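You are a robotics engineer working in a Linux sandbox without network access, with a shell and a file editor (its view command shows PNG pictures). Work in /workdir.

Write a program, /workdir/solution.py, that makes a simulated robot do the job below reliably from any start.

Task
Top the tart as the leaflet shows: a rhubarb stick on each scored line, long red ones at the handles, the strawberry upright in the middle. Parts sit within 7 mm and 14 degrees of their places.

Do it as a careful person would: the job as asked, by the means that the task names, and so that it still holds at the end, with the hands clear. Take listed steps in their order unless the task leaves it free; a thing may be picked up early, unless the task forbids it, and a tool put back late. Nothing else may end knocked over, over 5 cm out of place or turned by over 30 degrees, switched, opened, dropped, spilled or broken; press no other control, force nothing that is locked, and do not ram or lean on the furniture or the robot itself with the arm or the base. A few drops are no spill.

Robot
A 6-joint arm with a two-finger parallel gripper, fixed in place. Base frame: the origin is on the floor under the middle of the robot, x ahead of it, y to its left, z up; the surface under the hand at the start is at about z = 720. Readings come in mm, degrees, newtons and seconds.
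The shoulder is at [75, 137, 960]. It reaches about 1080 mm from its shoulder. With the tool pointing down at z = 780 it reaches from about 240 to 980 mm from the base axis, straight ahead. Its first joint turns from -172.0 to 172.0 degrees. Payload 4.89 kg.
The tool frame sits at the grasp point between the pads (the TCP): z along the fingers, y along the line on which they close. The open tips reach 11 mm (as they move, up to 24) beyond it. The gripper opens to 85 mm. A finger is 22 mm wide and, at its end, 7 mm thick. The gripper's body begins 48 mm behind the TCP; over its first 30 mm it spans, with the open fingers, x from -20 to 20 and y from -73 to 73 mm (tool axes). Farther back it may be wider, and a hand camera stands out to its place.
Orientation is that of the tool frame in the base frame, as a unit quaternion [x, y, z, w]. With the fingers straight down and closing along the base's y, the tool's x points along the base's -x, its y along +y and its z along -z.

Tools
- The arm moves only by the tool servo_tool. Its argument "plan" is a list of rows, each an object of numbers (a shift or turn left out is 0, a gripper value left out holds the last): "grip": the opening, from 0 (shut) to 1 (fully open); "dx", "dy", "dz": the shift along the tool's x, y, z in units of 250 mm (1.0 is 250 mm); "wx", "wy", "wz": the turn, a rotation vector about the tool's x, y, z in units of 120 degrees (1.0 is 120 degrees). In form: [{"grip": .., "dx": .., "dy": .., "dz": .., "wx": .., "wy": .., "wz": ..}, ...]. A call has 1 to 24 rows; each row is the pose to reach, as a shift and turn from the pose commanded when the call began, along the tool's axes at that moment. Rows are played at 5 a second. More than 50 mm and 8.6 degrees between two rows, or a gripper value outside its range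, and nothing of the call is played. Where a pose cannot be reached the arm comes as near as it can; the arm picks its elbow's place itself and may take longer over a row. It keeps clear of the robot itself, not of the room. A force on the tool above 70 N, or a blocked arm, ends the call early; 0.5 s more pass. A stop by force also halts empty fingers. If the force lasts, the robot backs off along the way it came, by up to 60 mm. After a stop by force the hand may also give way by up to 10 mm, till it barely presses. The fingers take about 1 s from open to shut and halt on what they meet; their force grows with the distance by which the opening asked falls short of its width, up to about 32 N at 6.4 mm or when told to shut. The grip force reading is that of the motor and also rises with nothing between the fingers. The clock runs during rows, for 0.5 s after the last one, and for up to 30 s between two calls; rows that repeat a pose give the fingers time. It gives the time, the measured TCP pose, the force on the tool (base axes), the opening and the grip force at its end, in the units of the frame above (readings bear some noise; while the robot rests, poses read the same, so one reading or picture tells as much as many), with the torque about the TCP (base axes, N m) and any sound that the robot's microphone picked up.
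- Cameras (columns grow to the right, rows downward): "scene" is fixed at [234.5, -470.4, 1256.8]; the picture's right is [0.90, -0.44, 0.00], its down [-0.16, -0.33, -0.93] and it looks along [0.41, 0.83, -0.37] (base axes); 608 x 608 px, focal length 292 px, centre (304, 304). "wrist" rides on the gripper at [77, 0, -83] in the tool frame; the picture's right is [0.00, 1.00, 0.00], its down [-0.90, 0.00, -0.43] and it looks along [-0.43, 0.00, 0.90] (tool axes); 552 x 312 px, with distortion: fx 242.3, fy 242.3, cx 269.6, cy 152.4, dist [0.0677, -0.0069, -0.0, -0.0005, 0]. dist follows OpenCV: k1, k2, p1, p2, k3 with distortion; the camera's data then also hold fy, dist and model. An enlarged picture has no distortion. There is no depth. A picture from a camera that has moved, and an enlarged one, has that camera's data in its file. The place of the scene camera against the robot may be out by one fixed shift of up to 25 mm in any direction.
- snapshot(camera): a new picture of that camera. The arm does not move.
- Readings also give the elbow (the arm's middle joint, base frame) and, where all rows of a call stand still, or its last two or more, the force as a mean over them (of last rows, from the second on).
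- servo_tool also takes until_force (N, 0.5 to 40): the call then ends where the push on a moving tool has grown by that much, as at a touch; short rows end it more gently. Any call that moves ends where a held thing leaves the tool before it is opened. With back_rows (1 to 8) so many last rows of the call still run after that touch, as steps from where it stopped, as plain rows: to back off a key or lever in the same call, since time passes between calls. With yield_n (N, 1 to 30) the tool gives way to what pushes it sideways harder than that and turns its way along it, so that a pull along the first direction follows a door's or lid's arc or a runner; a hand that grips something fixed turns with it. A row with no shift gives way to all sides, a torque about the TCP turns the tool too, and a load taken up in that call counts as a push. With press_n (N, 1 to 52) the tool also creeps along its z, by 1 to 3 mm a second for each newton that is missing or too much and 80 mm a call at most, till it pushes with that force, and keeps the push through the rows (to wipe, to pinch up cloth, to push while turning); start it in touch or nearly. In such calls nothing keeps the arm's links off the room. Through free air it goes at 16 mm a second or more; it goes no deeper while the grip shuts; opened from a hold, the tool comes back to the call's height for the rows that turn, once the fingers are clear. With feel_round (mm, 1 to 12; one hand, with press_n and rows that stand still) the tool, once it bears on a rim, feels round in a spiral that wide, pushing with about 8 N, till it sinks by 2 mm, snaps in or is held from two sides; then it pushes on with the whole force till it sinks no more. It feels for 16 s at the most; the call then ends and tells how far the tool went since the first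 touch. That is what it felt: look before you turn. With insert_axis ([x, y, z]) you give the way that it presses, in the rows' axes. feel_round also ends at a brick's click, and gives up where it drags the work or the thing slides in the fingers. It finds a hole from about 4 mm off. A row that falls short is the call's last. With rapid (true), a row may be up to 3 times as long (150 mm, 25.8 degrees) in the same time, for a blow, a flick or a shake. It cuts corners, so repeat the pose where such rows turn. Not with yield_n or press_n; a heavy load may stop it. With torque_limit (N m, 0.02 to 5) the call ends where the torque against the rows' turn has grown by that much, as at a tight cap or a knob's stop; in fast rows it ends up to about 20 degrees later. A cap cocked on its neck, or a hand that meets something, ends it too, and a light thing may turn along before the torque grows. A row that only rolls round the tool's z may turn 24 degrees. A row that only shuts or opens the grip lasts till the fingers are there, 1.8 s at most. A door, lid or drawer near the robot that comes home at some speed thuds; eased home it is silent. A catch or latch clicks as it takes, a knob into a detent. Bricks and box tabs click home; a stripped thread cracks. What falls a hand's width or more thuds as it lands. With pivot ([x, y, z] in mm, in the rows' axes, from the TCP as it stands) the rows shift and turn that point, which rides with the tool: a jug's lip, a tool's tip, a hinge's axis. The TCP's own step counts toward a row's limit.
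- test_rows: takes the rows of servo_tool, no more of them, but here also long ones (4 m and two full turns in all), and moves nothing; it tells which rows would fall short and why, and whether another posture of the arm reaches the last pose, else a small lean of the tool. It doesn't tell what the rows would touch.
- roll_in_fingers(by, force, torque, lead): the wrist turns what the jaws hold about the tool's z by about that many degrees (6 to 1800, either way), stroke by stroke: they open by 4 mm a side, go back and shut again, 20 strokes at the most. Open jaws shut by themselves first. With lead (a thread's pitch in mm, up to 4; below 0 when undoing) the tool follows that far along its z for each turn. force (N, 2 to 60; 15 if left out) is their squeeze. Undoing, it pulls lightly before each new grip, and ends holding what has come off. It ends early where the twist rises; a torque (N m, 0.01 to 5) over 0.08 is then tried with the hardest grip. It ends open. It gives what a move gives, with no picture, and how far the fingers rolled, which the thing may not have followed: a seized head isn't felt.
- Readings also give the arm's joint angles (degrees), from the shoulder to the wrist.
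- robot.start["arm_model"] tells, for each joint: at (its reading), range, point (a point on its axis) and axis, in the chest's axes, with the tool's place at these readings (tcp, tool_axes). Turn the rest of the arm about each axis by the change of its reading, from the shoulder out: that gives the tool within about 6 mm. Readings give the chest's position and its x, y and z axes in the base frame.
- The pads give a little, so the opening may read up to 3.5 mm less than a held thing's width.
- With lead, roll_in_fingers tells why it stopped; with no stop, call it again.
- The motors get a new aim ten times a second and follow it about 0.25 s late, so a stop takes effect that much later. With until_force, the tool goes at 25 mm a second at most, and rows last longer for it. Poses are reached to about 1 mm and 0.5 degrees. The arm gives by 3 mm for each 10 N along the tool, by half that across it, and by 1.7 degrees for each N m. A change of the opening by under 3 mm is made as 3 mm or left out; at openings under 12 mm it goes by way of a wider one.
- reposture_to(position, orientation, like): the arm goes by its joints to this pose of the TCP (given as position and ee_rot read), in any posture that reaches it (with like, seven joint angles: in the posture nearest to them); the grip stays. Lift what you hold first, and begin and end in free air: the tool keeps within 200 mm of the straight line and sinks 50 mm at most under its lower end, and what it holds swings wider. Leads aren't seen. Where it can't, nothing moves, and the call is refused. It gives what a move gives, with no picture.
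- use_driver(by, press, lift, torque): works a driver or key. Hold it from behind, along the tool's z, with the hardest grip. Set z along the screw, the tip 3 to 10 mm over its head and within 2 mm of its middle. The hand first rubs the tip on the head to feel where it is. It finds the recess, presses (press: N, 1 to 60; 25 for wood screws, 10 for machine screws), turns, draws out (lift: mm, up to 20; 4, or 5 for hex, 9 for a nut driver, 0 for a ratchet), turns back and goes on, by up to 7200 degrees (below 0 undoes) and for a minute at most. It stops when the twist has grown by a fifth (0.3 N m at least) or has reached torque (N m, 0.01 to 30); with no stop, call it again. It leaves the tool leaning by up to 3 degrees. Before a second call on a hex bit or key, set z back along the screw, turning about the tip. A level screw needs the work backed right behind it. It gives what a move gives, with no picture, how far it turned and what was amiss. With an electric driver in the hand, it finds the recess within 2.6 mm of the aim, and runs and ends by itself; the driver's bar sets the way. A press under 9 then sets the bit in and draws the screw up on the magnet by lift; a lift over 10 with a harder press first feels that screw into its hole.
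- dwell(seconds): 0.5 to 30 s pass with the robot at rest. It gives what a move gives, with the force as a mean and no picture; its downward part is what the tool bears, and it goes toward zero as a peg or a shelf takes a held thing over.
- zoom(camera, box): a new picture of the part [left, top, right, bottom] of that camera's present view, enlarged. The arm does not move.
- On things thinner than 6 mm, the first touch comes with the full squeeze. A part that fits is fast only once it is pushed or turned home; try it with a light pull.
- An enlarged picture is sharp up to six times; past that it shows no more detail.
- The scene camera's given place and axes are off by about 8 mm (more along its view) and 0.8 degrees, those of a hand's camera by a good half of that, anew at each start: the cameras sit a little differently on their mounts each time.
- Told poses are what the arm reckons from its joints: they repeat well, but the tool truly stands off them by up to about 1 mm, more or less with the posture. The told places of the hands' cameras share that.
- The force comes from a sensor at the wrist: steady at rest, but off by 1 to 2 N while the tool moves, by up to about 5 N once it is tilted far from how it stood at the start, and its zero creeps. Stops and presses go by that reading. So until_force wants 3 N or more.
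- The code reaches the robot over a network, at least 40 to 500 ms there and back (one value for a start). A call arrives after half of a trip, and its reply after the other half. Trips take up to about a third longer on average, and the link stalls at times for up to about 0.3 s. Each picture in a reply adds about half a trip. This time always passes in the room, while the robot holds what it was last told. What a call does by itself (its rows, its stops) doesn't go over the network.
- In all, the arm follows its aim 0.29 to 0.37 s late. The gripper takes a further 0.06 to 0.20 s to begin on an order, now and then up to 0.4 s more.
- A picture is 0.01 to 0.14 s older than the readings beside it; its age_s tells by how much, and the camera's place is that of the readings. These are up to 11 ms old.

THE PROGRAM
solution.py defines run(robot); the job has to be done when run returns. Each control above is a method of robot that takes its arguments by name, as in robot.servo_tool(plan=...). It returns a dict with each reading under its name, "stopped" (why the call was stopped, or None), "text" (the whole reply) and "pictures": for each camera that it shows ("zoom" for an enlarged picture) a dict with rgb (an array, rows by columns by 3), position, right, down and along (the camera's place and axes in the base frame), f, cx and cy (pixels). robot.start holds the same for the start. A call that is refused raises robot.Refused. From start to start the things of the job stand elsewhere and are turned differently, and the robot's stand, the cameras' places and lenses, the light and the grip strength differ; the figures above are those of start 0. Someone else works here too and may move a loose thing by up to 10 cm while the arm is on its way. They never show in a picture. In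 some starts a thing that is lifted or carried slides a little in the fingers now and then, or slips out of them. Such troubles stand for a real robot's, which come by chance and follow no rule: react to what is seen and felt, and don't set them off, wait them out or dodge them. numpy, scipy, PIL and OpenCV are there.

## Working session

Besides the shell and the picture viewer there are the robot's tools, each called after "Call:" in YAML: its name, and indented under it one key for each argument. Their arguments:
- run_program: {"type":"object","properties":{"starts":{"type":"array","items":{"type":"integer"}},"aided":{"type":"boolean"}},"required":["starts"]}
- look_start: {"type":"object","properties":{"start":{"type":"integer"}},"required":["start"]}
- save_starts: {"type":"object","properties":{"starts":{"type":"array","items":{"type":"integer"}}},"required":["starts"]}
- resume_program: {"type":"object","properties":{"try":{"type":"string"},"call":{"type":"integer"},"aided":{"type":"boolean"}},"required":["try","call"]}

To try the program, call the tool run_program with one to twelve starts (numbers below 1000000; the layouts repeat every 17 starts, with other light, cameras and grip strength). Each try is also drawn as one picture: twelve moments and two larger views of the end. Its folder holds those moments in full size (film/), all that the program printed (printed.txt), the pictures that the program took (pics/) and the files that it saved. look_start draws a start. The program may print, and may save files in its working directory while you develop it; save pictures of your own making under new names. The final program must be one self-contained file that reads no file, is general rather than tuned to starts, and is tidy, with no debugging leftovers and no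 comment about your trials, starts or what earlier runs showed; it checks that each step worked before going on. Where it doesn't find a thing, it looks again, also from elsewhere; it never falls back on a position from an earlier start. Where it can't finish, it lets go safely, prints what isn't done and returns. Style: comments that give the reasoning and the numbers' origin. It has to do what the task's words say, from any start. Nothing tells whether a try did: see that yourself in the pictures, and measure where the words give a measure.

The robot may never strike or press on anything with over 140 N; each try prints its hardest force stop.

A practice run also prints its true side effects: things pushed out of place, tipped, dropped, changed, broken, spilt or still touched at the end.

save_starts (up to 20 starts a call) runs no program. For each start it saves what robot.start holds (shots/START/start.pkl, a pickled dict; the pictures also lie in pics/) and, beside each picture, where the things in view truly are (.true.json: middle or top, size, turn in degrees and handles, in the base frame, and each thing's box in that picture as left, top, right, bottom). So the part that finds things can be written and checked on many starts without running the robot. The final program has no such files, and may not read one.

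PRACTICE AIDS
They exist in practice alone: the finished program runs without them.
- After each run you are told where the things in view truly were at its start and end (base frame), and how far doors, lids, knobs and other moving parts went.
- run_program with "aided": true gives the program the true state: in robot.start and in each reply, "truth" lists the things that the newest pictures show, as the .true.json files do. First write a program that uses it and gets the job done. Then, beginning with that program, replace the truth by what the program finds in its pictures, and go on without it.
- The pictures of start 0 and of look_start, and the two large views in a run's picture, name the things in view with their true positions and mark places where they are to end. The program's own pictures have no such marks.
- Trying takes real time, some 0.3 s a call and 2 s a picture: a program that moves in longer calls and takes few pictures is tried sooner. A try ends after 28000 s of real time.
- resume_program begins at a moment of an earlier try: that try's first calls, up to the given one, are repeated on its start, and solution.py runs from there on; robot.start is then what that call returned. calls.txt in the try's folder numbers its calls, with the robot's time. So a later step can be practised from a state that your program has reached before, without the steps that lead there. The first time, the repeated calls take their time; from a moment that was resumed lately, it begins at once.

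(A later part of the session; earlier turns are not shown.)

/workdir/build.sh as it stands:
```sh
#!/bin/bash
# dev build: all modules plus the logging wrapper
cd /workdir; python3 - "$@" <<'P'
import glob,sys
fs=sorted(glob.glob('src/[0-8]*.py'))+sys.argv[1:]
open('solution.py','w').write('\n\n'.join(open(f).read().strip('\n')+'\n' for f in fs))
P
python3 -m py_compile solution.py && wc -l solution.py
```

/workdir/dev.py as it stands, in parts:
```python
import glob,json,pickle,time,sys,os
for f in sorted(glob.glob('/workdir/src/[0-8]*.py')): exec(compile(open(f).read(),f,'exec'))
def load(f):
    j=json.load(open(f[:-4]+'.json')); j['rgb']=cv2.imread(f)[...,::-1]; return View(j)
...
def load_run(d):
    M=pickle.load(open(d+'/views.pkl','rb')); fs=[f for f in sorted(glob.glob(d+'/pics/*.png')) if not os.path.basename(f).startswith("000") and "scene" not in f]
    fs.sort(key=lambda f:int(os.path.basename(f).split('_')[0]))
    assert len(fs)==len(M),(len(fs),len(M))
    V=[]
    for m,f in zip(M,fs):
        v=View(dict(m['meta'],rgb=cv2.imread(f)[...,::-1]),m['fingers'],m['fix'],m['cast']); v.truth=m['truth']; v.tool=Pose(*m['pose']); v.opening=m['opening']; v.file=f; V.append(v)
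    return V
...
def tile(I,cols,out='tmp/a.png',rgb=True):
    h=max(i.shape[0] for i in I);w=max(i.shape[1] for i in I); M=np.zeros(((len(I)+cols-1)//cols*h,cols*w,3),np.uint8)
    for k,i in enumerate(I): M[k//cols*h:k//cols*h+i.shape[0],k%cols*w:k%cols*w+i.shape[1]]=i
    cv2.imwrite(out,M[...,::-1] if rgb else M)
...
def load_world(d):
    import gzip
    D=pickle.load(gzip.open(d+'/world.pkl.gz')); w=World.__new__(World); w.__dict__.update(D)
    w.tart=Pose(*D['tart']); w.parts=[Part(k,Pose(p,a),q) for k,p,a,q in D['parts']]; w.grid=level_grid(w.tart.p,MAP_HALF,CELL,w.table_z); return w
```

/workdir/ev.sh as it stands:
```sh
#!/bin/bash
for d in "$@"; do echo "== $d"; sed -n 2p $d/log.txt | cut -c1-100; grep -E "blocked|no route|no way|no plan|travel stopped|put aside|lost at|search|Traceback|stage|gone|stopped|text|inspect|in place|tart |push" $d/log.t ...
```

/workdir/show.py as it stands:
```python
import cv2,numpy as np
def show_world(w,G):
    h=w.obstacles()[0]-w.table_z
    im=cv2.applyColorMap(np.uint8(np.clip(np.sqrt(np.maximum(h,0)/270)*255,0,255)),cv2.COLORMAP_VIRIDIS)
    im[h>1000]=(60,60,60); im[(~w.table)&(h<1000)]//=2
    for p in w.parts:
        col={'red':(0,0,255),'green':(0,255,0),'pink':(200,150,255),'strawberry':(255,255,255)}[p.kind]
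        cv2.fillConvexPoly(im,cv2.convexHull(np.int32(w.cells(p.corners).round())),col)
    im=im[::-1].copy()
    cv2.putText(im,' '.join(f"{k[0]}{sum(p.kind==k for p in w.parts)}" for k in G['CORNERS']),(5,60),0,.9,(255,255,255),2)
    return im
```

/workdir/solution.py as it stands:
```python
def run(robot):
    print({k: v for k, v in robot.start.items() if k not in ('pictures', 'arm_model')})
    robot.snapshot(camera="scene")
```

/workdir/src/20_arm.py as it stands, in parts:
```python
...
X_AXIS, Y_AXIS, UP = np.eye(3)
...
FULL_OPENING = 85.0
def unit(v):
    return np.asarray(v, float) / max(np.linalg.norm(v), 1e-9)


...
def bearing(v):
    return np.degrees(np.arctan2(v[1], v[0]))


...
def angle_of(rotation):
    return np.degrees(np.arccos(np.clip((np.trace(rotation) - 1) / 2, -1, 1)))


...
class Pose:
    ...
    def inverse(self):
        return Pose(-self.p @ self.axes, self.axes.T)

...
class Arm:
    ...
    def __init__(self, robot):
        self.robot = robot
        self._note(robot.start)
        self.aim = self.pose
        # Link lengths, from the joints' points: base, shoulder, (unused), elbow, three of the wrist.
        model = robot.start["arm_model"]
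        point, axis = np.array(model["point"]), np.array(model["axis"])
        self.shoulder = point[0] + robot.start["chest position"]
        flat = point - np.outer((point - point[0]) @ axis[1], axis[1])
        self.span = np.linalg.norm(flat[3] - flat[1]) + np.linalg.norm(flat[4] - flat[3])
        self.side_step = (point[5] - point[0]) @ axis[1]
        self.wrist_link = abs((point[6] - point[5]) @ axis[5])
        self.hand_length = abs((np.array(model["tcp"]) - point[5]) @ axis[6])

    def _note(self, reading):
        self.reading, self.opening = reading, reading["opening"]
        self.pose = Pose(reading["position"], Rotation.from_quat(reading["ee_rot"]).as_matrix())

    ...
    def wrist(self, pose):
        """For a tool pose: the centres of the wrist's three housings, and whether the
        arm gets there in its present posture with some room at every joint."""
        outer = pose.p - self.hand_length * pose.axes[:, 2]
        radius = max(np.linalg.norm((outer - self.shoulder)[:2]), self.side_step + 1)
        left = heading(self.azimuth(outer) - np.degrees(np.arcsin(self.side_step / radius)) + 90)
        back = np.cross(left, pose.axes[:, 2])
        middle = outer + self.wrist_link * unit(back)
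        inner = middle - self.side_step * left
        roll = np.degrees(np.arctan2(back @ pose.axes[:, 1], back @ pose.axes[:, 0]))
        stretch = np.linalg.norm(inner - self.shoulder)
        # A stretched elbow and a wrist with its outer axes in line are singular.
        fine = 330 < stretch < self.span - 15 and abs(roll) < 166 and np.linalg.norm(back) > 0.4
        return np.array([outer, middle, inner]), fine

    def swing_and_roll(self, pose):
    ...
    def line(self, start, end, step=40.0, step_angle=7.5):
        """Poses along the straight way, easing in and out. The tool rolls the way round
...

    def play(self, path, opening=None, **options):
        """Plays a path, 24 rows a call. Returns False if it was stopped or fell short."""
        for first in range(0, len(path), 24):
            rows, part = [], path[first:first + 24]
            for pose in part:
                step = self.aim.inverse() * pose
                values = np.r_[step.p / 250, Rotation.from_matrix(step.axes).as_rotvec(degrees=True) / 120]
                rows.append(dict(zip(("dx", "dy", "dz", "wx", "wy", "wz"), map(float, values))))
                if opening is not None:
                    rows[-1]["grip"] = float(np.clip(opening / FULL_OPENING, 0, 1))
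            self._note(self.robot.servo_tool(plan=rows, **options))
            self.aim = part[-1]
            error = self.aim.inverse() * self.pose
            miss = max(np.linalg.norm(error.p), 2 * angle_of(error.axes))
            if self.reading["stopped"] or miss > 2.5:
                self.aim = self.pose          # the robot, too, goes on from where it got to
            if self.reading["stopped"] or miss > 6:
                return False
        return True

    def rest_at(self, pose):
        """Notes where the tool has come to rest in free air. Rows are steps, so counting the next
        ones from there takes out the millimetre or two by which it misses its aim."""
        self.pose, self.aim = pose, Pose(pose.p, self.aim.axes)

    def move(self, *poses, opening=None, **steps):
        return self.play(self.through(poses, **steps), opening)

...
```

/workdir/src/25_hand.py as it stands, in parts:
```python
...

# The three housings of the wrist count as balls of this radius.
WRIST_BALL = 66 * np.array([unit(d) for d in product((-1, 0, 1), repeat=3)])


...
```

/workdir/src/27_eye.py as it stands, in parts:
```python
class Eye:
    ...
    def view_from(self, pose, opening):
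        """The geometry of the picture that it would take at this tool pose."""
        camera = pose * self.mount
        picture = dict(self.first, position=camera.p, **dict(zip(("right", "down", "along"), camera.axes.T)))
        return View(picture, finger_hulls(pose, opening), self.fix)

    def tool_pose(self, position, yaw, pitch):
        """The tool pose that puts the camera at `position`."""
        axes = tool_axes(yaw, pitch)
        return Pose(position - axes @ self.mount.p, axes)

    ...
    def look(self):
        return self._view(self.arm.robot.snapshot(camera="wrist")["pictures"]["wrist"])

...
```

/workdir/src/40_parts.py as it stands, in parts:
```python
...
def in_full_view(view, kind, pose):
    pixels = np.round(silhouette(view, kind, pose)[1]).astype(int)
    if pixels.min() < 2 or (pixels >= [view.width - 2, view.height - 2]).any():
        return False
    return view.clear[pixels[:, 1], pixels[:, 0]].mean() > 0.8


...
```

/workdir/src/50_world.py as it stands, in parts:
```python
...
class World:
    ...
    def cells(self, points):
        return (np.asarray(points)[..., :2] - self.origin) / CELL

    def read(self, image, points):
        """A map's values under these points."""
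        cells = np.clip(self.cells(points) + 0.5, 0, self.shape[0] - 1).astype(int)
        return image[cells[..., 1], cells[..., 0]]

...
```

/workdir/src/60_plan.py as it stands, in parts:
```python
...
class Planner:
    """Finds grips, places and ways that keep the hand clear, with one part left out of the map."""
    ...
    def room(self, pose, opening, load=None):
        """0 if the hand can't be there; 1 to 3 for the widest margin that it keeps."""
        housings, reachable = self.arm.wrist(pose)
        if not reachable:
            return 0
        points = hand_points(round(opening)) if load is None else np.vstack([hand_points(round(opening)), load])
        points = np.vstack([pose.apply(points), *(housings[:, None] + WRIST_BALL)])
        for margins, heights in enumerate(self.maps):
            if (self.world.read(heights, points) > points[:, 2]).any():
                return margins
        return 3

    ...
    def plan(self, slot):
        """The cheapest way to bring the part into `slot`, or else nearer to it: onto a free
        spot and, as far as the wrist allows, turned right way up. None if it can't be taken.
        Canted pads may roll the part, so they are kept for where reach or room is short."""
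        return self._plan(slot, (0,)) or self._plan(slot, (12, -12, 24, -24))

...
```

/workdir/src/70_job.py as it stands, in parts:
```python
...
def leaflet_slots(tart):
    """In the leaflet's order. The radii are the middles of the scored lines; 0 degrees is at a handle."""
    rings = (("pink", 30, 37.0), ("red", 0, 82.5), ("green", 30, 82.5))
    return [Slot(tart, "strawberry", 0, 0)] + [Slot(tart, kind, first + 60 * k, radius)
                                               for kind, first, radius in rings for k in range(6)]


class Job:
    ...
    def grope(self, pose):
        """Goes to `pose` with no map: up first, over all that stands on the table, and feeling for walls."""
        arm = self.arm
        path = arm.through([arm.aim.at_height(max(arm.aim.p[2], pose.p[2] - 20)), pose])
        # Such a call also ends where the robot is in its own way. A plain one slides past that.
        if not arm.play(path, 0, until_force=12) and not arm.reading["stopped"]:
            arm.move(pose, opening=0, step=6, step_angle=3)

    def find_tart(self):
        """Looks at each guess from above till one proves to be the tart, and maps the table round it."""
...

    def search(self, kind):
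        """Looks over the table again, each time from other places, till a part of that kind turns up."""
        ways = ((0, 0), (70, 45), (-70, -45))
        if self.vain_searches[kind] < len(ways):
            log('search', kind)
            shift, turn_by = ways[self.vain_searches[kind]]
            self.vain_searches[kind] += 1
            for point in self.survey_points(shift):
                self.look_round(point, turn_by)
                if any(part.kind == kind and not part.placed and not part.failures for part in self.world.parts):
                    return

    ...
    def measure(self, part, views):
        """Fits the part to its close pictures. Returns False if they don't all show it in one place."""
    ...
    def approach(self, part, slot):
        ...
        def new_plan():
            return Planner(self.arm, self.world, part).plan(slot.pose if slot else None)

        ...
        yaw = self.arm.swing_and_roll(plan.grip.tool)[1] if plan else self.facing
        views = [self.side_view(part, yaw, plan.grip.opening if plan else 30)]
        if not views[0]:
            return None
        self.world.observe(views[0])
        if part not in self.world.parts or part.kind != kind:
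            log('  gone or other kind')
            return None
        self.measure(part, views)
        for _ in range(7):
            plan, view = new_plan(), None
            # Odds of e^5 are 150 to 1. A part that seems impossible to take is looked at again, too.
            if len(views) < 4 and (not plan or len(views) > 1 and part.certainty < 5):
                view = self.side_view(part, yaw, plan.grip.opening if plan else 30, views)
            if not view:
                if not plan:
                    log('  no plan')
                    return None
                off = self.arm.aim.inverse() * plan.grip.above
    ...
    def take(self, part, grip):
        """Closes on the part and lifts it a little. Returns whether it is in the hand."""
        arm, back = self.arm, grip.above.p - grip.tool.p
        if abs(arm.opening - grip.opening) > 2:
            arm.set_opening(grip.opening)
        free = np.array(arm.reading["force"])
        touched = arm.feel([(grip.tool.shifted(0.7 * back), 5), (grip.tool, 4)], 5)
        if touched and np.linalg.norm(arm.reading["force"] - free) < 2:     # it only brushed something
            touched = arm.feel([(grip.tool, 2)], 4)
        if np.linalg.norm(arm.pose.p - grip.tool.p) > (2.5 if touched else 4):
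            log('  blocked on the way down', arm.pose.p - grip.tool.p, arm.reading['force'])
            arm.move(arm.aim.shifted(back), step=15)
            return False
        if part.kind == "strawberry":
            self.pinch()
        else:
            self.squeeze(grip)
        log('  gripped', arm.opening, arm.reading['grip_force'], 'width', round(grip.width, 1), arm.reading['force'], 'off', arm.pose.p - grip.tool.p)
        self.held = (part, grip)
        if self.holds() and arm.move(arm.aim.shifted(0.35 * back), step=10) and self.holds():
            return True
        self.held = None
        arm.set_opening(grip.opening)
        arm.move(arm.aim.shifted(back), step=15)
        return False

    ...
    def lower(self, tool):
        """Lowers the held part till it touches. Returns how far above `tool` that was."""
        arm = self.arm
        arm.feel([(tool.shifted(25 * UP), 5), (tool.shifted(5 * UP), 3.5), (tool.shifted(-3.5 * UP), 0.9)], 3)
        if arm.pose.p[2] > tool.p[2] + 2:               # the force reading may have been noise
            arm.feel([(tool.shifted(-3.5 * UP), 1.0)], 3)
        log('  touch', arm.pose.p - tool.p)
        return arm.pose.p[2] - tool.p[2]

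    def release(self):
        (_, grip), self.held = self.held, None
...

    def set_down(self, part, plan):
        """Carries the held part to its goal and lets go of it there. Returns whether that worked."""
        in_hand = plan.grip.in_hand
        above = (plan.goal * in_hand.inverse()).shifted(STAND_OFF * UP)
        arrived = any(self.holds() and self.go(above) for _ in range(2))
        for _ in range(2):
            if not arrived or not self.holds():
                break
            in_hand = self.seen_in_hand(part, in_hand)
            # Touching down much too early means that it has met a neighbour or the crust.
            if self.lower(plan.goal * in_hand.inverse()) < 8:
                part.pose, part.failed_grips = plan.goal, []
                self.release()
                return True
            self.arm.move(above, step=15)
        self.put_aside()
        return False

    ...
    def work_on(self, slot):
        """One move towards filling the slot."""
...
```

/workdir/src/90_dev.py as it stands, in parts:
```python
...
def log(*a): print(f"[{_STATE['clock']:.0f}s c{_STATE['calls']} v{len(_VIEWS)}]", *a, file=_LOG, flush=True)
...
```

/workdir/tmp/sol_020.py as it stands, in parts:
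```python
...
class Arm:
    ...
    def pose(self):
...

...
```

View /workdir/tmp/b.png

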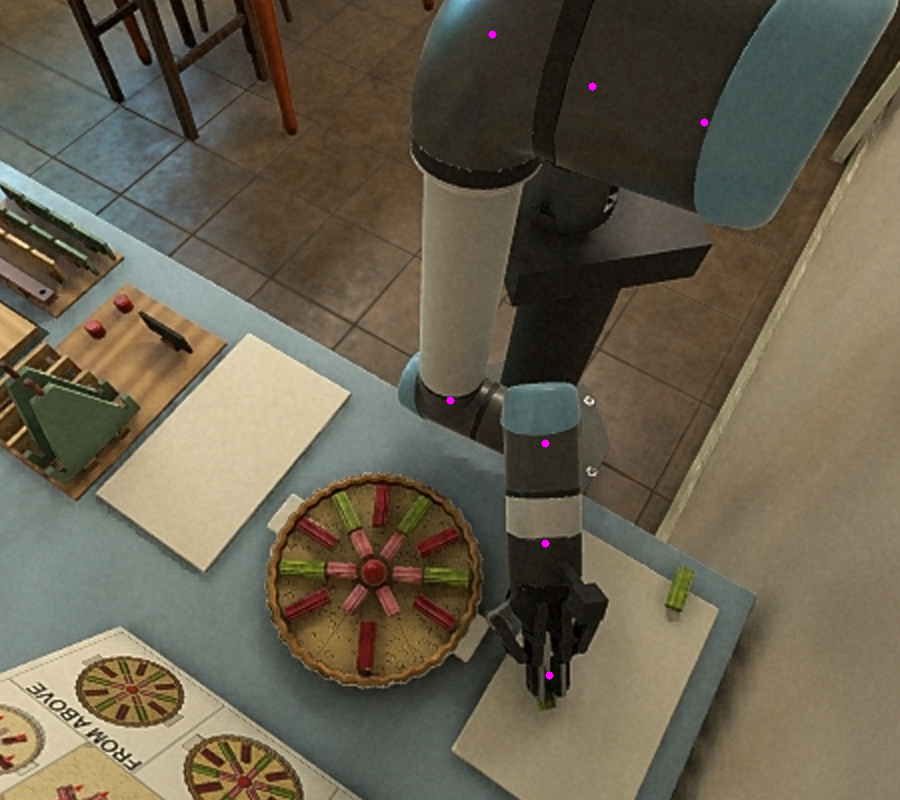

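```bash
cd /workdir && ./build.sh src/90_dev.py && sed -n '/^\[2[4-9][0-9]s/,/^\[337s/p' runs/035_start92/log.txt | grep -v cramped | cut -c1-140 | tail -14; sed -n '/^\[718s/,/^\[860s/p' runs/035_start92/log.txt | cut -c1-140 | head -14; cat t7.py | head -30; cat > t20.py <<'P'
from dev import *
d='runs/035_start92'
V=load_run(d); w=load_world(d)
im=show_world(w,globals())[...,::-1]
c=w.cells(np.array([900.,300.])).astype(int); r=w.shape[0]-c[1]
im=cv2.resize(np.ascontiguousarray(im[r-78:r+78,c[0]-138:c[0]+138]),None,fx=2,fy=2,interpolation=cv2.INTER_NEAREST)
tile([im]+[V[i].rgb for i in (39,43,48,49,50)],3,'tmp/b.png')
P
python3 t20.py
```

```text
1937 solution.py
[245s c116 v40]   fit pink 1 0.98 [955.5 325.4 728. ] y120 p0 r0  cert 10.0 cover [0.93]
[257s c119 v41]   fit pink 2 0.95 [955.4 325.3 728. ] y120 p-0 r0  cert 16.4 cover [0.92, 0.91]
[261s c121 v42]   fit pink 3 0.94 [955.3 325.3 728. ] y120 p-0 r0  cert 23.9 cover [0.92, 0.91, 0.91]
[275s c124 v43]   fit pink 4 0.94 [955.4 325.3 728. ] y120 p-0 r0  cert 30.7 cover [0.92, 0.91, 0.91, 0.93]
[275s c124 v43]   no plan
[282s c126 v44] slot pink 330 try 2 part pink [956.  326.2 728. ] 0.91
[299s c128 v45]   fit pink 1 0.97 [955.5 325.3 728. ] y120 p0 r0  cert 8.5 cover [0.93]
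[311s c131 v46]   fit pink 2 0.91 [955.4 325.1 728. ] y120 p-0 r0  cert 16.2 cover [0.92, 0.91]
[315s c133 v47]   fit pink 3 0.92 [955.4 325.2 728. ] y120 p-0 r0  cert 23.7 cover [0.92, 0.9, 0.91]
[328s c136 v48]   fit pink 4 0.9 [955.5 325.2 727.9] y120 p-0 r0  cert 31.4 cover [0.92, 0.9, 0.91, 0.92]
[328s c136 v48]   no plan
[337s c138 v49] search pink
[718s c214 v83] search pink
[826s c228 v90] slot pink 330 try 10 part pink [955.3 326.2 728. ] 0.91
[848s c230 v91]   fit pink 1 0.98 [955.6 325.4 728. ] y120 p0 r0  cert 7.8 cover [0.96]
[853s c232 v92]   fit pink 2 0.91 [955.7 325.3 728. ] y120 p0 r-0  cert 22.1 cover [0.96, 0.87]
[853s c232 v92]   plan final 4.1 w 17 29 lean 12 in hand [ 7.   0.  22.8] goal [556.3 445.7 750. ] y105 p0 r0
[861s c234 v92]   gripped 15.1 11.9 width 16.8 [-0.2, -0.8, 0.6] off [-0.5  0.5  0.2]
[868s c237 v93]   in hand 0.66 [ 0.7 -0.2  0.1] [-0.  0.  0.] 
[873s c238 v93]   touch [0.3 1.9 0. ]
[876s c241 v94]   check pink 330 0.9 off [1.7 0. ] 
[876s c241 v94] slot red 0 try 1 part red [435.9 512.  728. ] 0.76
[879s c243 v95]   fit red 1 0.8 [435.4 511.8 731.6] y39 p0 r36  cert 0.8 cover [0.9]
[882s c245 v96]   fit red 2 0.88 [435.7 512.  730.6] y39 p1 r36  cert 17.4 cover [0.9, 0.96]
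[882s c245 v96]   plan stage 11.3 w 50 62 lean 1 in hand [ 4.   0.  20.4] goal [530.  216.  729.9] y30 p0 r15
[889s c247 v96]   gripped 48.8 14.3 width 50.0 [-0.6, -0.1, 2.9] off [-0.8  1.3  0.8]
from dev import *
class R: pass
def arm_for(start):
    r=R(); r.start=pickle.load(open(f'shots/{start}/start.pkl','rb')); return Arm(r)
def rebuild(d):
    V=load_run(d); old=load_world(d); fix,cast=V[-1].fix,V[-1].cast
    S=[v for v in V if v.opening<5 and v.fix is None]
    arm=arm_for(int(d.split('start')[1]))
    return V,arm,World(old.tart,np.vstack([arm.shoulder+ring(200,0),arm.pose.p])).add([v.corrected(fix,cast) for v in S])
if __name__=='__main__':
    V,arm,w=rebuild(sys.argv[1]); cv2.imwrite('tmp/a.png',show_world(w,globals()))
```

View /workdir/tmp/b.png

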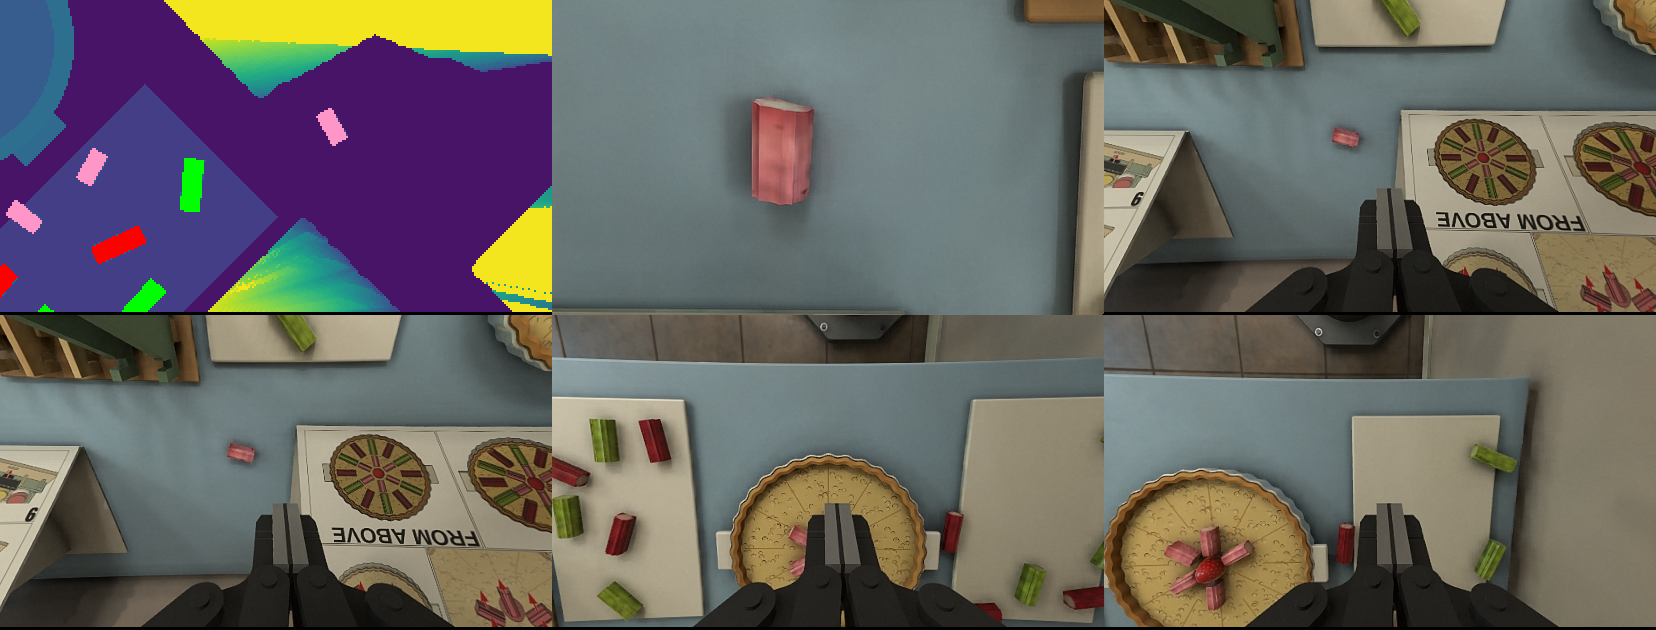

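```bash
cd /workdir && nproc && python3 - <<'P'
import glob
def sub(a, b):
    hits=[f for f in glob.glob('src/[0-8]*.py') if a in open(f).read()]
    assert len(hits)==1 and open(hits[0]).read().count(a)==1, (a,hits)
    s=open(hits[0]).read(); open(hits[0],'w').write(s.replace(a,b))
sub('''# The three housings of the wrist count as balls of this radius.
WRIST_BALL = 66 * np.array([unit(d) for d in product((-1, 0, 1), repeat=3)])
''','''# The three housings of the wrist count as balls. Where the forearm ends, the arm reaches
# 80 mm beyond the joints' axes.
WRIST_BALLS = np.multiply.outer((66, 95, 95), [unit(d) for d in product((-1, 0, 1), repeat=3)])
''')
sub("housings[:, None] + WRIST_BALL)","housings[:, None] + WRIST_BALLS)")
P
cat > t23.py <<'P'
from dev import *
from multiprocessing import Pool
class R: pass
DIRS=np.array([unit(d) for d in product((-1,0,1),repeat=3)])
def job(d):
    global WRIST_BALLS
    n=int(d.split('start')[1]); r=R(); r.start=pickle.load(open(f'shots/{n%17}/start.pkl','rb')); arm=Arm(r)
    w=load_world(d); slots=leaflet_slots(w.tart); out=[]
    for p in w.parts:
        s=next(s for s in slots if s.kind==p.kind); c=[]
        for radii in ((66,66,66),(66,95,95)):
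            WRIST_BALLS=np.multiply.outer(radii,DIRS)
            pl=Planner(arm,w,p).plan(s.pose); c.append(round(float(pl.cost),1) if pl else None)
        if c[0]!=c[1] or c[0] is None: out.append((p.kind,p.pose.p[:2].round().tolist(),c))
    return d[5:],n%17,out
with Pool(4) as P:
    for r in P.imap(job,sorted(glob.glob('runs/034_*')+glob.glob('runs/035_*'))): print(*r,flush=True)
P
OMP_NUM_THREADS=1 timeout 560 python3 t23.py
```

```text
2
034_start68 0 []
034_start71 3 []
034_start74 6 []
034_start75 7 [('pink', [957.0, 325.0], [None, None])]
034_start76 8 [('pink', [833.0, 423.0], [None, None])]
034_start77 9 []
034_start78 10 []
034_start79 11 [('green', [154.0, 658.0], [None, None])]
034_start80 12 [('green', [218.0, 657.0], [None, None])]
034_start81 13 [('green', [148.0, 841.0], [None, None])]
034_start82 14 [('green', [147.0, 736.0], [None, None])]
034_start83 15 []
035_start116 14 [('green', [147.0, 738.0], [None, None])]
035_start69 1 []
035_start70 2 []
035_start72 4 []
035_start73 5 []
035_start84 16 []
035_start92 7 [('pink', [956.0, 327.0], [None, None])]
035_start99 14 []
```

```bash
cd /workdir && cat > edit.py <<'P'
import glob
def sub(a, b):
    hits=[f for f in glob.glob('/workdir/src/[0-8]*.py') if a in open(f).read()]
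    assert len(hits)==1 and open(hits[0]).read().count(a)==1, (a,hits)
    s=open(hits[0]).read(); open(hits[0],'w').write(s.replace(a,b))
P
python3 - <<'P'
from edit import sub
s=open('src/20_arm.py').read()
a=s.index('    def play(self'); b=s.index('    def rest_at(')
s=s[:a]+'''    def _gap(self, pose):
        """How far the tool is from a pose; a degree counts as 2 mm."""
        error = pose.inverse() * self.pose
        return max(np.linalg.norm(error.p), 2 * angle_of(error.axes))

    def _call(self, poses, opening=None, **options):
        rows = []
        for pose in poses:
            step = self.aim.inverse() * pose
            values = np.r_[step.p / 250, Rotation.from_matrix(step.axes).as_rotvec(degrees=True) / 120]
            rows.append(dict(zip(("dx", "dy", "dz", "wx", "wy", "wz"), map(float, values))))
            if opening is not None:
                rows[-1]["grip"] = float(np.clip(opening / FULL_OPENING, 0, 1))
        self._note(self.robot.servo_tool(plan=rows, **options))
        miss = np.inf if self.reading["stopped"] else self._gap(poses[-1])
        self.aim = self.pose if miss > 2.5 else poses[-1]      # the robot, too, goes on from where it got to
        return miss <= 6

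    def play(self, path, opening=None, **options):
        """Plays a path, 24 rows a call. Returns False if it was stopped or fell short."""
        path, self.blocked = [self.aim, *path], False
        for first in range(1, len(path), 24):
            if not self._call(path[first:first + 24], opening, **options):
                self.blocked = "blocked" in (self.reading["stopped"] or "")
                if self.blocked:        # a link has met something, and would go on leaning on it
                    self.bumps.append(self.wrist(self.pose)[0][2])
                    gaps = [self._gap(pose) for pose in path[:first + 24]]
                    behind = path[:1] + [pose for pose, gap in zip(path[:np.argmin(gaps)], gaps) if gap > 25]
                    self._call(self.line(self.aim, behind[-1], step=15))
                return False
        return True

'''+s[b:]
open('src/20_arm.py','w').write(s)
sub('''        self.aim = self.pose
        # Link lengths''','''        self.aim = self.pose
        self.blocked = False            # whether a link met something in the last move
        self.bumps = []                 # where the forearm's end was whenever one did
        # Link lengths''')
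sub('''        return np.array([outer, middle, inner]), fine
''','''        fine = fine and all(np.linalg.norm(inner - bump) > 22 for bump in self.bumps)
        return np.array([outer, middle, inner]), fine
''')
sub('''        if not arm.play(path, 0, until_force=12) and not arm.reading["stopped"]:''',
    '''        if not (arm.play(path, 0, until_force=12) or arm.reading["stopped"] or arm.blocked):''')
sub('''        if touched and np.linalg.norm(arm.reading["force"] - free) < 2:     # it only brushed something
''','''        if touched and not arm.blocked and np.linalg.norm(arm.reading["force"] - free) < 2:   # it only brushed by
''')
sub('''        if arm.pose.p[2] > tool.p[2] + 2:               # the force reading may have been noise
''','''        if arm.pose.p[2] > tool.p[2] + 2 and not arm.blocked:       # the force reading may have been noise
''')
sub('''                self.release()
                return True
            self.arm.move(above, step=15)
''','''                self.release()
                return True
            arrived = not self.arm.blocked and self.arm.move(above, step=15)
''')
sub('''    def search(self, kind):
''','''    def look_over_clutter(self, part):
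        """The map makes each thing as tall as the lowest line of sight over it, which is often much
        too tall. Pictures from beyond the things that stand round the part bring that down."""
        planner, views = Planner(self.arm, self.world), []
        for side in map(heading, self.facing + np.arange(0, 360, 45)):
            heights = self.world.read(self.world.fixed, part.pose.p + np.outer((40, 70, 100), side))
            choices = product((300, 220, 140), (360, 420), (0, 45, -45, 90, -90, 135, -135), (0, 20, -20))
            for out, up, turn_by, pitch in choices if ((heights > 0) & (heights < WALL)).any() else ():
                pose = self.eye.tool_pose(part.pose.p + out * side + up * UP, self.facing + turn_by, pitch)
                if planner.room(pose, 0) == 3 and in_full_view(self.eye.view_from(pose, 0), part.kind, part.pose):
                    log('  over clutter', round(bearing(side)), out, up, turn_by, pitch)
                    if self.go(pose, 0):
                        views.append(self.eye.look())
                    break
        self.world.add(views, with_parts=False)

    def search(self, kind):
''')
sub('''        self.measure(part, views)
        for _ in range(7):
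''','''        if self.measure(part, views) and part.failures < 2 and not new_plan():
            self.look_over_clutter(part)
        for _ in range(7):
''')
P
cat > src/91_test.py <<'P'
# dev only: work only on the parts that seem out of reach at first
def _only(self):
    self.find_tart()
    hard = [p for p in self.world.parts if not Planner(self.arm, self.world, p).plan(next(s for s in self.slots if s.kind == p.kind).pose)]
    log('hard', [(p.kind, p.pose.p) for p in hard])
    for p in hard:
        slot = next(s for s in self.slots if s.kind == p.kind and not s.part)
        self.choose = lambda slot: p if p in self.world.parts else None
        while not slot.part and slot.tries < 4 and p in self.world.parts:
            slot.tries += 1; self.work_on(slot)
        print(p.kind, 'placed', bool(slot.part), 'tries', slot.tries)
    self.slots = self.slots[:1]
Job.run = _only
P
sed -i 's/|tart |push"/|tart |push|over clutter|hard"/' ev.sh; ./build.sh src/90_dev.py src/91_test.py
```

```text
1985 solution.py
```

Call:
run_program:
  starts: [92,75,41,76,99]
  aided: true

```text
start 92: the program ran to its end; ended at 396 s after 112 calls; force stops 0; side effects: none; picture: runs/037_start92/film.png
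truly, at the start (base frame, mm): long red rhubarb stick middle [487.0, 623.0, 736.0], turned 140.0 degrees; long red rhubarb stick middle [616.0, 162.0, 736.0], turned 53.0 degrees; long green rhubarb stick middle [411.0, 635.0, 736.0], turned 36.0 degrees; long green rhubarb stick middle [764.0, 149.0, 736.0], turned 43.0 degrees; long red rhubarb stick middle [740.0, 207.0, 736.0], turned -155.0 degrees; long green rhubarb stick middle [311.0, 663.0, 736.0], turned 24.0 degrees; long red rhubarb stick middle [721.0, 109.0, 736.0], turned -72.0 degrees; long green rhubarb stick middle [656.0, 122.0, 736.0], turned 42.0 degrees; long red rhubarb stick middle [435.0, 512.0, 732.0], turned 39.0 degrees; long green rhubarb stick middle [815.0, 266.0, 736.0], turned 86.0 degrees; short pink rhubarb stick middle [643.0, 239.0, 736.0], turned 147.0 degrees; short pink rhubarb stick middle [716.0, 284.0, 736.0], turned -121.0 degrees; short pink rhubarb stick middle [955.0, 325.0, 728.0], turned 120.0 degrees; short pink rhubarb stick middle [373.0, 578.0, 736.0], turned -36.0 degrees; strawberry middle [460.0, 255.0, 734.0], turned 109.0 degrees; tart dish middle [566.0, 410.0, 736.0], turned -45.0 degrees
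truly, at the end (base frame, mm): long red rhubarb stick middle [487.0, 623.0, 736.0], turned 140.0 degrees; long red rhubarb stick middle [616.0, 162.0, 736.0], turned 53.0 degrees; long green rhubarb stick middle [764.0, 149.0, 736.0], turned 43.0 degrees; long red rhubarb stick middle [740.0, 207.0, 736.0], turned -155.0 degrees; long green rhubarb stick middle [486.0, 431.0, 750.0], turned -15.0 degrees; long red rhubarb stick middle [721.0, 109.0, 736.0], turned -72.0 degrees; long green rhubarb stick middle [656.0, 122.0, 736.0], turned 42.0 degrees; long red rhubarb stick middle [435.0, 512.0, 732.0], turned 39.0 degrees; long green rhubarb stick middle [815.0, 266.0, 736.0], turned 86.0 degrees; short pink rhubarb stick middle [643.0, 239.0, 736.0], turned 147.0 degrees; short pink rhubarb stick middle [955.0, 325.0, 728.0], turned 120.0 degrees; strawberry middle [460.0, 255.0, 734.0], turned 109.0 degrees; end panel middle [884.0, 170.0, 806.0], turned 45.0 degrees; end panel middle [912.0, 141.0, 806.0], turned 45.0 degrees; short divider middle [940.0, 113.0, 743.0], turned 45.0 degrees; short divider middle [969.0, 85.0, 743.0], turned 45.0 degrees
green placed True tries 2
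pink placed False tries 4
Not done: the strawberry
clock 396.1 calls 112 views 44 cpu 183

start 75: the program ran to its end; ended at 141 s after 55 calls; force stops 0; side effects: none; picture: runs/037_start75/film.png
truly, at the start (base frame, mm): long red rhubarb stick middle [487.0, 623.0, 736.0], turned 140.0 degrees; long green rhubarb stick middle [220.0, 561.0, 736.0], turned 113.0 degrees; long red rhubarb stick middle [616.0, 162.0, 736.0], turned 53.0 degrees; long green rhubarb stick middle [411.0, 635.0, 736.0], turned 36.0 degrees; long red rhubarb stick middle [371.0, 698.0, 736.0], turned 147.0 degrees; long green rhubarb stick middle [764.0, 149.0, 736.0], turned 43.0 degrees; long red rhubarb stick middle [740.0, 207.0, 736.0], turned -155.0 degrees; long green rhubarb stick middle [311.0, 663.0, 736.0], turned 24.0 degrees; long red rhubarb stick middle [721.0, 109.0, 736.0], turned -72.0 degrees; long green rhubarb stick middle [656.0, 122.0, 736.0], turned 42.0 degrees; long red rhubarb stick middle [435.0, 512.0, 732.0], turned 39.0 degrees; long green rhubarb stick middle [815.0, 266.0, 736.0], turned 86.0 degrees; short pink rhubarb stick middle [352.0, 462.0, 736.0], turned 144.0 degrees; short pink rhubarb stick middle [643.0, 239.0, 736.0], turned 147.0 degrees; short pink rhubarb stick middle [716.0, 284.0, 736.0], turned -121.0 degrees; short pink rhubarb stick middle [955.0, 325.0, 728.0], turned 120.0 degrees
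truly, at the end (base frame, mm): long red rhubarb stick middle [487.0, 623.0, 736.0], turned 140.0 degrees; long green rhubarb stick middle [220.0, 561.0, 736.0], turned 113.0 degrees; long red rhubarb stick middle [616.0, 162.0, 736.0], turned 53.0 degrees; long green rhubarb stick middle [411.0, 635.0, 736.0], turned 36.0 degrees; long red rhubarb stick middle [371.0, 698.0, 736.0], turned 147.0 degrees; long green rhubarb stick middle [764.0, 149.0, 736.0], turned 43.0 degrees; long red rhubarb stick middle [740.0, 207.0, 736.0], turned -155.0 degrees; long green rhubarb stick middle [487.0, 431.0, 750.0], turned -15.0 degrees; long red rhubarb stick middle [721.0, 109.0, 736.0], turned -72.0 degrees; long green rhubarb stick middle [656.0, 122.0, 736.0], turned 42.0 degrees; long red rhubarb stick middle [435.0, 512.0, 732.0], turned 39.0 degrees; long green rhubarb stick middle [815.0, 266.0, 736.0], turned 86.0 degrees; short pink rhubarb stick middle [352.0, 462.0, 736.0], turned 144.0 degrees; short pink rhubarb stick middle [643.0, 239.0, 736.0], turned 147.0 degrees; short pink rhubarb stick middle [373.0, 578.0, 736.0], turned -36.0 degrees; short pink rhubarb stick middle [298.0, 547.0, 736.0], turned 137.0 degrees
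green placed True tries 2
Not done: the strawberry
clock 140.7 calls 55 views 22 cpu 50

start 41: the program ran to its end; ended at 399 s after 109 calls; force stops 0; side effects: none; picture: runs/037_start41/film.png
truly, at the start (base frame, mm): long red rhubarb stick middle [487.0, 623.0, 736.0], turned 140.0 degrees; long green rhubarb stick middle [220.0, 561.0, 736.0], turned 113.0 degrees; long red rhubarb stick middle [616.0, 162.0, 736.0], turned 53.0 degrees; long green rhubarb stick middle [411.0, 635.0, 736.0], turned 36.0 degrees; long red rhubarb stick middle [371.0, 698.0, 736.0], turned 147.0 degrees; long green rhubarb stick middle [764.0, 149.0, 736.0], turned 43.0 degrees; long red rhubarb stick middle [740.0, 207.0, 736.0], turned -155.0 degrees; long green rhubarb stick middle [311.0, 663.0, 736.0], turned 24.0 degrees; long red rhubarb stick middle [721.0, 109.0, 736.0], turned -72.0 degrees; long green rhubarb stick middle [656.0, 122.0, 736.0], turned 42.0 degrees; long red rhubarb stick middle [435.0, 512.0, 732.0], turned 39.0 degrees; long green rhubarb stick middle [815.0, 266.0, 736.0], turned 86.0 degrees; short pink rhubarb stick middle [352.0, 462.0, 736.0], turned 144.0 degrees; short pink rhubarb stick middle [643.0, 239.0, 736.0], turned 147.0 degrees; short pink rhubarb stick middle [716.0, 284.0, 736.0], turned -121.0 degrees; short pink rhubarb stick middle [955.0, 325.0, 728.0], turned 120.0 degrees
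truly, at the end (base frame, mm): long red rhubarb stick middle [487.0, 623.0, 736.0], turned 140.0 degrees; long green rhubarb stick middle [220.0, 561.0, 736.0], turned 113.0 degrees; long red rhubarb stick middle [616.0, 162.0, 736.0], turned 53.0 degrees; long green rhubarb stick middle [411.0, 635.0, 736.0], turned 36.0 degrees; long red rhubarb stick middle [371.0, 698.0, 736.0], turned 147.0 degrees; long green rhubarb stick middle [764.0, 149.0, 736.0], turned 43.0 degrees; long red rhubarb stick middle [740.0, 207.0, 736.0], turned -155.0 degrees; long green rhubarb stick middle [486.0, 432.0, 750.0], turned -15.0 degrees; long red rhubarb stick middle [721.0, 109.0, 736.0], turned -72.0 degrees; long green rhubarb stick middle [656.0, 122.0, 736.0], turned 42.0 degrees; long red rhubarb stick middle [435.0, 512.0, 732.0], turned 39.0 degrees; long green rhubarb stick middle [815.0, 266.0, 736.0], turned 86.0 degrees; short pink rhubarb stick middle [352.0, 462.0, 736.0], turned 144.0 degrees; short pink rhubarb stick middle [643.0, 239.0, 736.0], turned 147.0 degrees; short pink rhubarb stick middle [716.0, 284.0, 736.0], turned -121.0 degrees; short pink rhubarb stick middle [955.0, 325.0, 728.0], turned 120.0 degrees
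green placed True tries 2
pink placed False tries 4
Not done: the strawberry
clock 398.7 calls 109 views 44 cpu 182

start 76: the program ran to its end; ended at 153 s after 51 calls; force stops 0; side effects: none; picture: runs/037_start76/film.png
truly, at the start (base frame, mm): long red rhubarb stick middle [357.0, 751.0, 736.0], turned -21.0 degrees; long green rhubarb stick middle [140.0, 680.0, 736.0], turned -45.0 degrees; long red rhubarb stick middle [512.0, 286.0, 736.0], turned 114.0 degrees; long green rhubarb stick middle [369.0, 850.0, 734.0], turned 1.0 degrees; long red rhubarb stick middle [303.0, 821.0, 736.0], turned 50.0 degrees; long green rhubarb stick middle [661.0, 268.0, 736.0], turned 87.0 degrees; long red rhubarb stick middle [642.0, 330.0, 736.0], turned 38.0 degrees; long green rhubarb stick middle [196.0, 777.0, 735.0], turned -109.0 degrees; long red rhubarb stick middle [611.0, 223.0, 736.0], turned 51.0 degrees; long green rhubarb stick middle [572.0, 265.0, 736.0], turned 40.0 degrees; long red rhubarb stick middle [317.0, 729.0, 736.0], turned 130.0 degrees; long green rhubarb stick middle [711.0, 395.0, 736.0], turned 43.0 degrees; short pink rhubarb stick middle [250.0, 670.0, 736.0], turned 162.0 degrees; short pink rhubarb stick middle [583.0, 349.0, 736.0], turned -124.0 degrees; short pink rhubarb stick middle [260.0, 753.0, 736.0], turned -28.0 degrees; short pink rhubarb stick middle [206.0, 703.0, 736.0], turned -147.0 degrees
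truly, at the end (base frame, mm): long red rhubarb stick middle [357.0, 751.0, 736.0], turned -21.0 degrees; long green rhubarb stick middle [140.0, 680.0, 736.0], turned -45.0 degrees; long red rhubarb stick middle [512.0, 286.0, 736.0], turned 114.0 degrees; long green rhubarb stick middle [369.0, 850.0, 734.0], turned 1.0 degrees; long red rhubarb stick middle [303.0, 821.0, 736.0], turned 50.0 degrees; long green rhubarb stick middle [661.0, 268.0, 736.0], turned 87.0 degrees; long red rhubarb stick middle [642.0, 330.0, 736.0], turned 38.0 degrees; long red rhubarb stick middle [611.0, 223.0, 736.0], turned 51.0 degrees; long green rhubarb stick middle [572.0, 265.0, 736.0], turned 40.0 degrees; long red rhubarb stick middle [317.0, 729.0, 736.0], turned 130.0 degrees; long green rhubarb stick middle [711.0, 395.0, 736.0], turned 43.0 degrees; short pink rhubarb stick middle [250.0, 670.0, 736.0], turned 162.0 degrees; short pink rhubarb stick middle [458.0, 560.0, 750.0], turned 166.0 degrees; strawberry middle [386.0, 373.0, 735.0], turned -147.0 degrees; tart dish middle [495.0, 552.0, 736.0], turned -45.0 degrees; pastry board middle [275.0, 718.0, 724.0], turned -47.0 degrees
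pink placed True tries 1
Not done: the strawberry
clock 152.5 calls 51 views 19 cpu 50

start 99: the program ran to its end; ended at 202 s after 64 calls; force stops 0; side effects: none; picture: runs/037_start99/film.png
truly, at the start (base frame, mm): long red rhubarb stick middle [322.0, 640.0, 736.0], turned 86.0 degrees; long green rhubarb stick middle [77.0, 570.0, 736.0], turned -129.0 degrees; long red rhubarb stick middle [316.0, 353.0, 728.0], turned 57.0 degrees; long green rhubarb stick middle [302.0, 708.0, 736.0], turned -83.0 degrees; long red rhubarb stick middle [250.0, 771.0, 736.0], turned 151.0 degrees; long green rhubarb stick middle [643.0, 239.0, 736.0], turned 54.0 degrees; long red rhubarb stick middle [605.0, 257.0, 736.0], turned -135.0 degrees; long green rhubarb stick middle [151.0, 732.0, 734.0], turned -2.0 degrees; long red rhubarb stick middle [519.0, 110.0, 735.0], turned 12.0 degrees; long green rhubarb stick middle [515.0, 192.0, 736.0], turned 42.0 degrees; long red rhubarb stick middle [243.0, 598.0, 736.0], turned 52.0 degrees; long green rhubarb stick middle [649.0, 327.0, 736.0], turned 44.0 degrees; short pink rhubarb stick middle [236.0, 531.0, 734.0], turned -45.0 degrees; short pink rhubarb stick middle [528.0, 334.0, 736.0], turned 75.0 degrees; short pink rhubarb stick middle [570.0, 378.0, 736.0], turned -135.0 degrees; short pink rhubarb stick middle [689.0, 286.0, 736.0], turned 43.0 degrees
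truly, at the end (base frame, mm): long red rhubarb stick middle [322.0, 640.0, 736.0], turned 86.0 degrees; long green rhubarb stick middle [77.0, 570.0, 736.0], turned -129.0 degrees; long red rhubarb stick middle [316.0, 353.0, 728.0], turned 57.0 degrees; long green rhubarb stick middle [302.0, 708.0, 736.0], turned -83.0 degrees; long red rhubarb stick middle [250.0, 771.0, 736.0], turned 151.0 degrees; long green rhubarb stick middle [643.0, 239.0, 736.0], turned 54.0 degrees; long red rhubarb stick middle [605.0, 257.0, 736.0], turned -135.0 degrees; long green rhubarb stick middle [344.0, 502.0, 750.0], turned 165.0 degrees; long red rhubarb stick middle [519.0, 110.0, 735.0], turned 12.0 degrees; long green rhubarb stick middle [515.0, 192.0, 736.0], turned 42.0 degrees; long red rhubarb stick middle [243.0, 598.0, 736.0], turned 52.0 degrees; long green rhubarb stick middle [649.0, 327.0, 736.0], turned 44.0 degrees; short pink rhubarb stick middle [236.0, 531.0, 734.0], turned -45.0 degrees; short pink rhubarb stick middle [528.0, 334.0, 736.0], turned 75.0 degrees; short pink rhubarb stick middle [570.0, 378.0, 736.0], turned -135.0 degrees; short pink rhubarb stick middle [689.0, 286.0, 736.0], turned 43.0 degrees
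green placed True tries 2
Not done: the strawberry
clock 201.1 calls 64 views 22 cpu 54
```

```bash
cd /workdir; ls; wc -l src/*; ./ev.sh runs/037_start92 runs/037_start41 | cut -c1-220 | head -120
```

```text
__pycache__
build.sh
dev.py
edit.py
ends.py
ev.sh
ex1.py
explore_base.py
final.py
mkdata.py
mont.py
pics
runs
sheet.py
shots
show.py
solution.py
src
start0
t1.py
t10.py
t11.py
t12.py
t13.py
t14.py
t15.py
t16.py
t17.py
t18.py
t19.py
t2.py
t20.py
t21.py
t22.py
t23.py
t3.py
t4.py
t5.py
t6.py
t7.py
t8.py
t9.py
t_cal.py
t_col.py
t_fit.py
t_hand.py
t_rad.py
t_scene.py
t_world.py
t_world0.py
t_wrist.py
tmp
xs.py
    23 src/00_head.py
    91 src/10_camera.py
   188 src/20_arm.py
    51 src/25_hand.py
    44 src/27_eye.py
   190 src/30_tart.py
   307 src/40_parts.py
   266 src/50_world.py
   189 src/60_plan.py
   552 src/70_job.py
    52 src/90_dev.py
    13 src/91_test.py
  1966 total
== runs/037_start92
[54s c30 v15] parts {'strawberry': 1, 'pink': 6, 'red': 6, 'green': 6}
[54s c30 v15] calibrated [-6.7 -1.6 13.8] [-0.11, -0.18, 0.07] 0.07 8 6 tart [566.1 410.1 742.1] 135.1
[54s c30 v15] hard [('green', array([307.2, 671.2, 728.1])), ('pink', array([955.1, 326.2, 728.1]))]
[93s c34 v17]   plan stage 10.0 w 50 62 lean 20 in hand [ 0.   0.  17.9] goal [530.1 216.1 728.1] y30 p0 r0
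[152s c58 v23]   over clutter 135 300 420 -135 0
[197s c69 v27]   no plan
[221s c73 v29]   over clutter 135 300 420 -135 0
[268s c84 v33]   no plan
[328s c97 v38]   no plan
[388s c110 v43]   no plan
== runs/037_start41
[60s c30 v15] parts {'strawberry': 1, 'pink': 6, 'red': 6, 'green': 6}
[60s c30 v15] calibrated [ 2.8 -3.6  0.7] [0.1, -0.03, 0.13] 0.15 8 6 tart [566.1 410.8 742.5] 134.8
[60s c30 v15] hard [('green', array([306.6, 665.8, 728.5])), ('pink', array([955.7, 325.7, 728.5]))]
[99s c34 v17]   plan stage 10.0 w 50 62 lean 20 in hand [ 0.   0.  17.9] goal [530.1 216.8 728.5] y30 p0 r0
[157s c57 v23]   over clutter 135 300 420 -135 0
[203s c68 v27]   no plan
[228s c72 v29]   over clutter 135 300 420 -135 0
[276s c83 v33]   no plan
[330s c94 v38]   no plan
[391s c107 v43]   no plan
```

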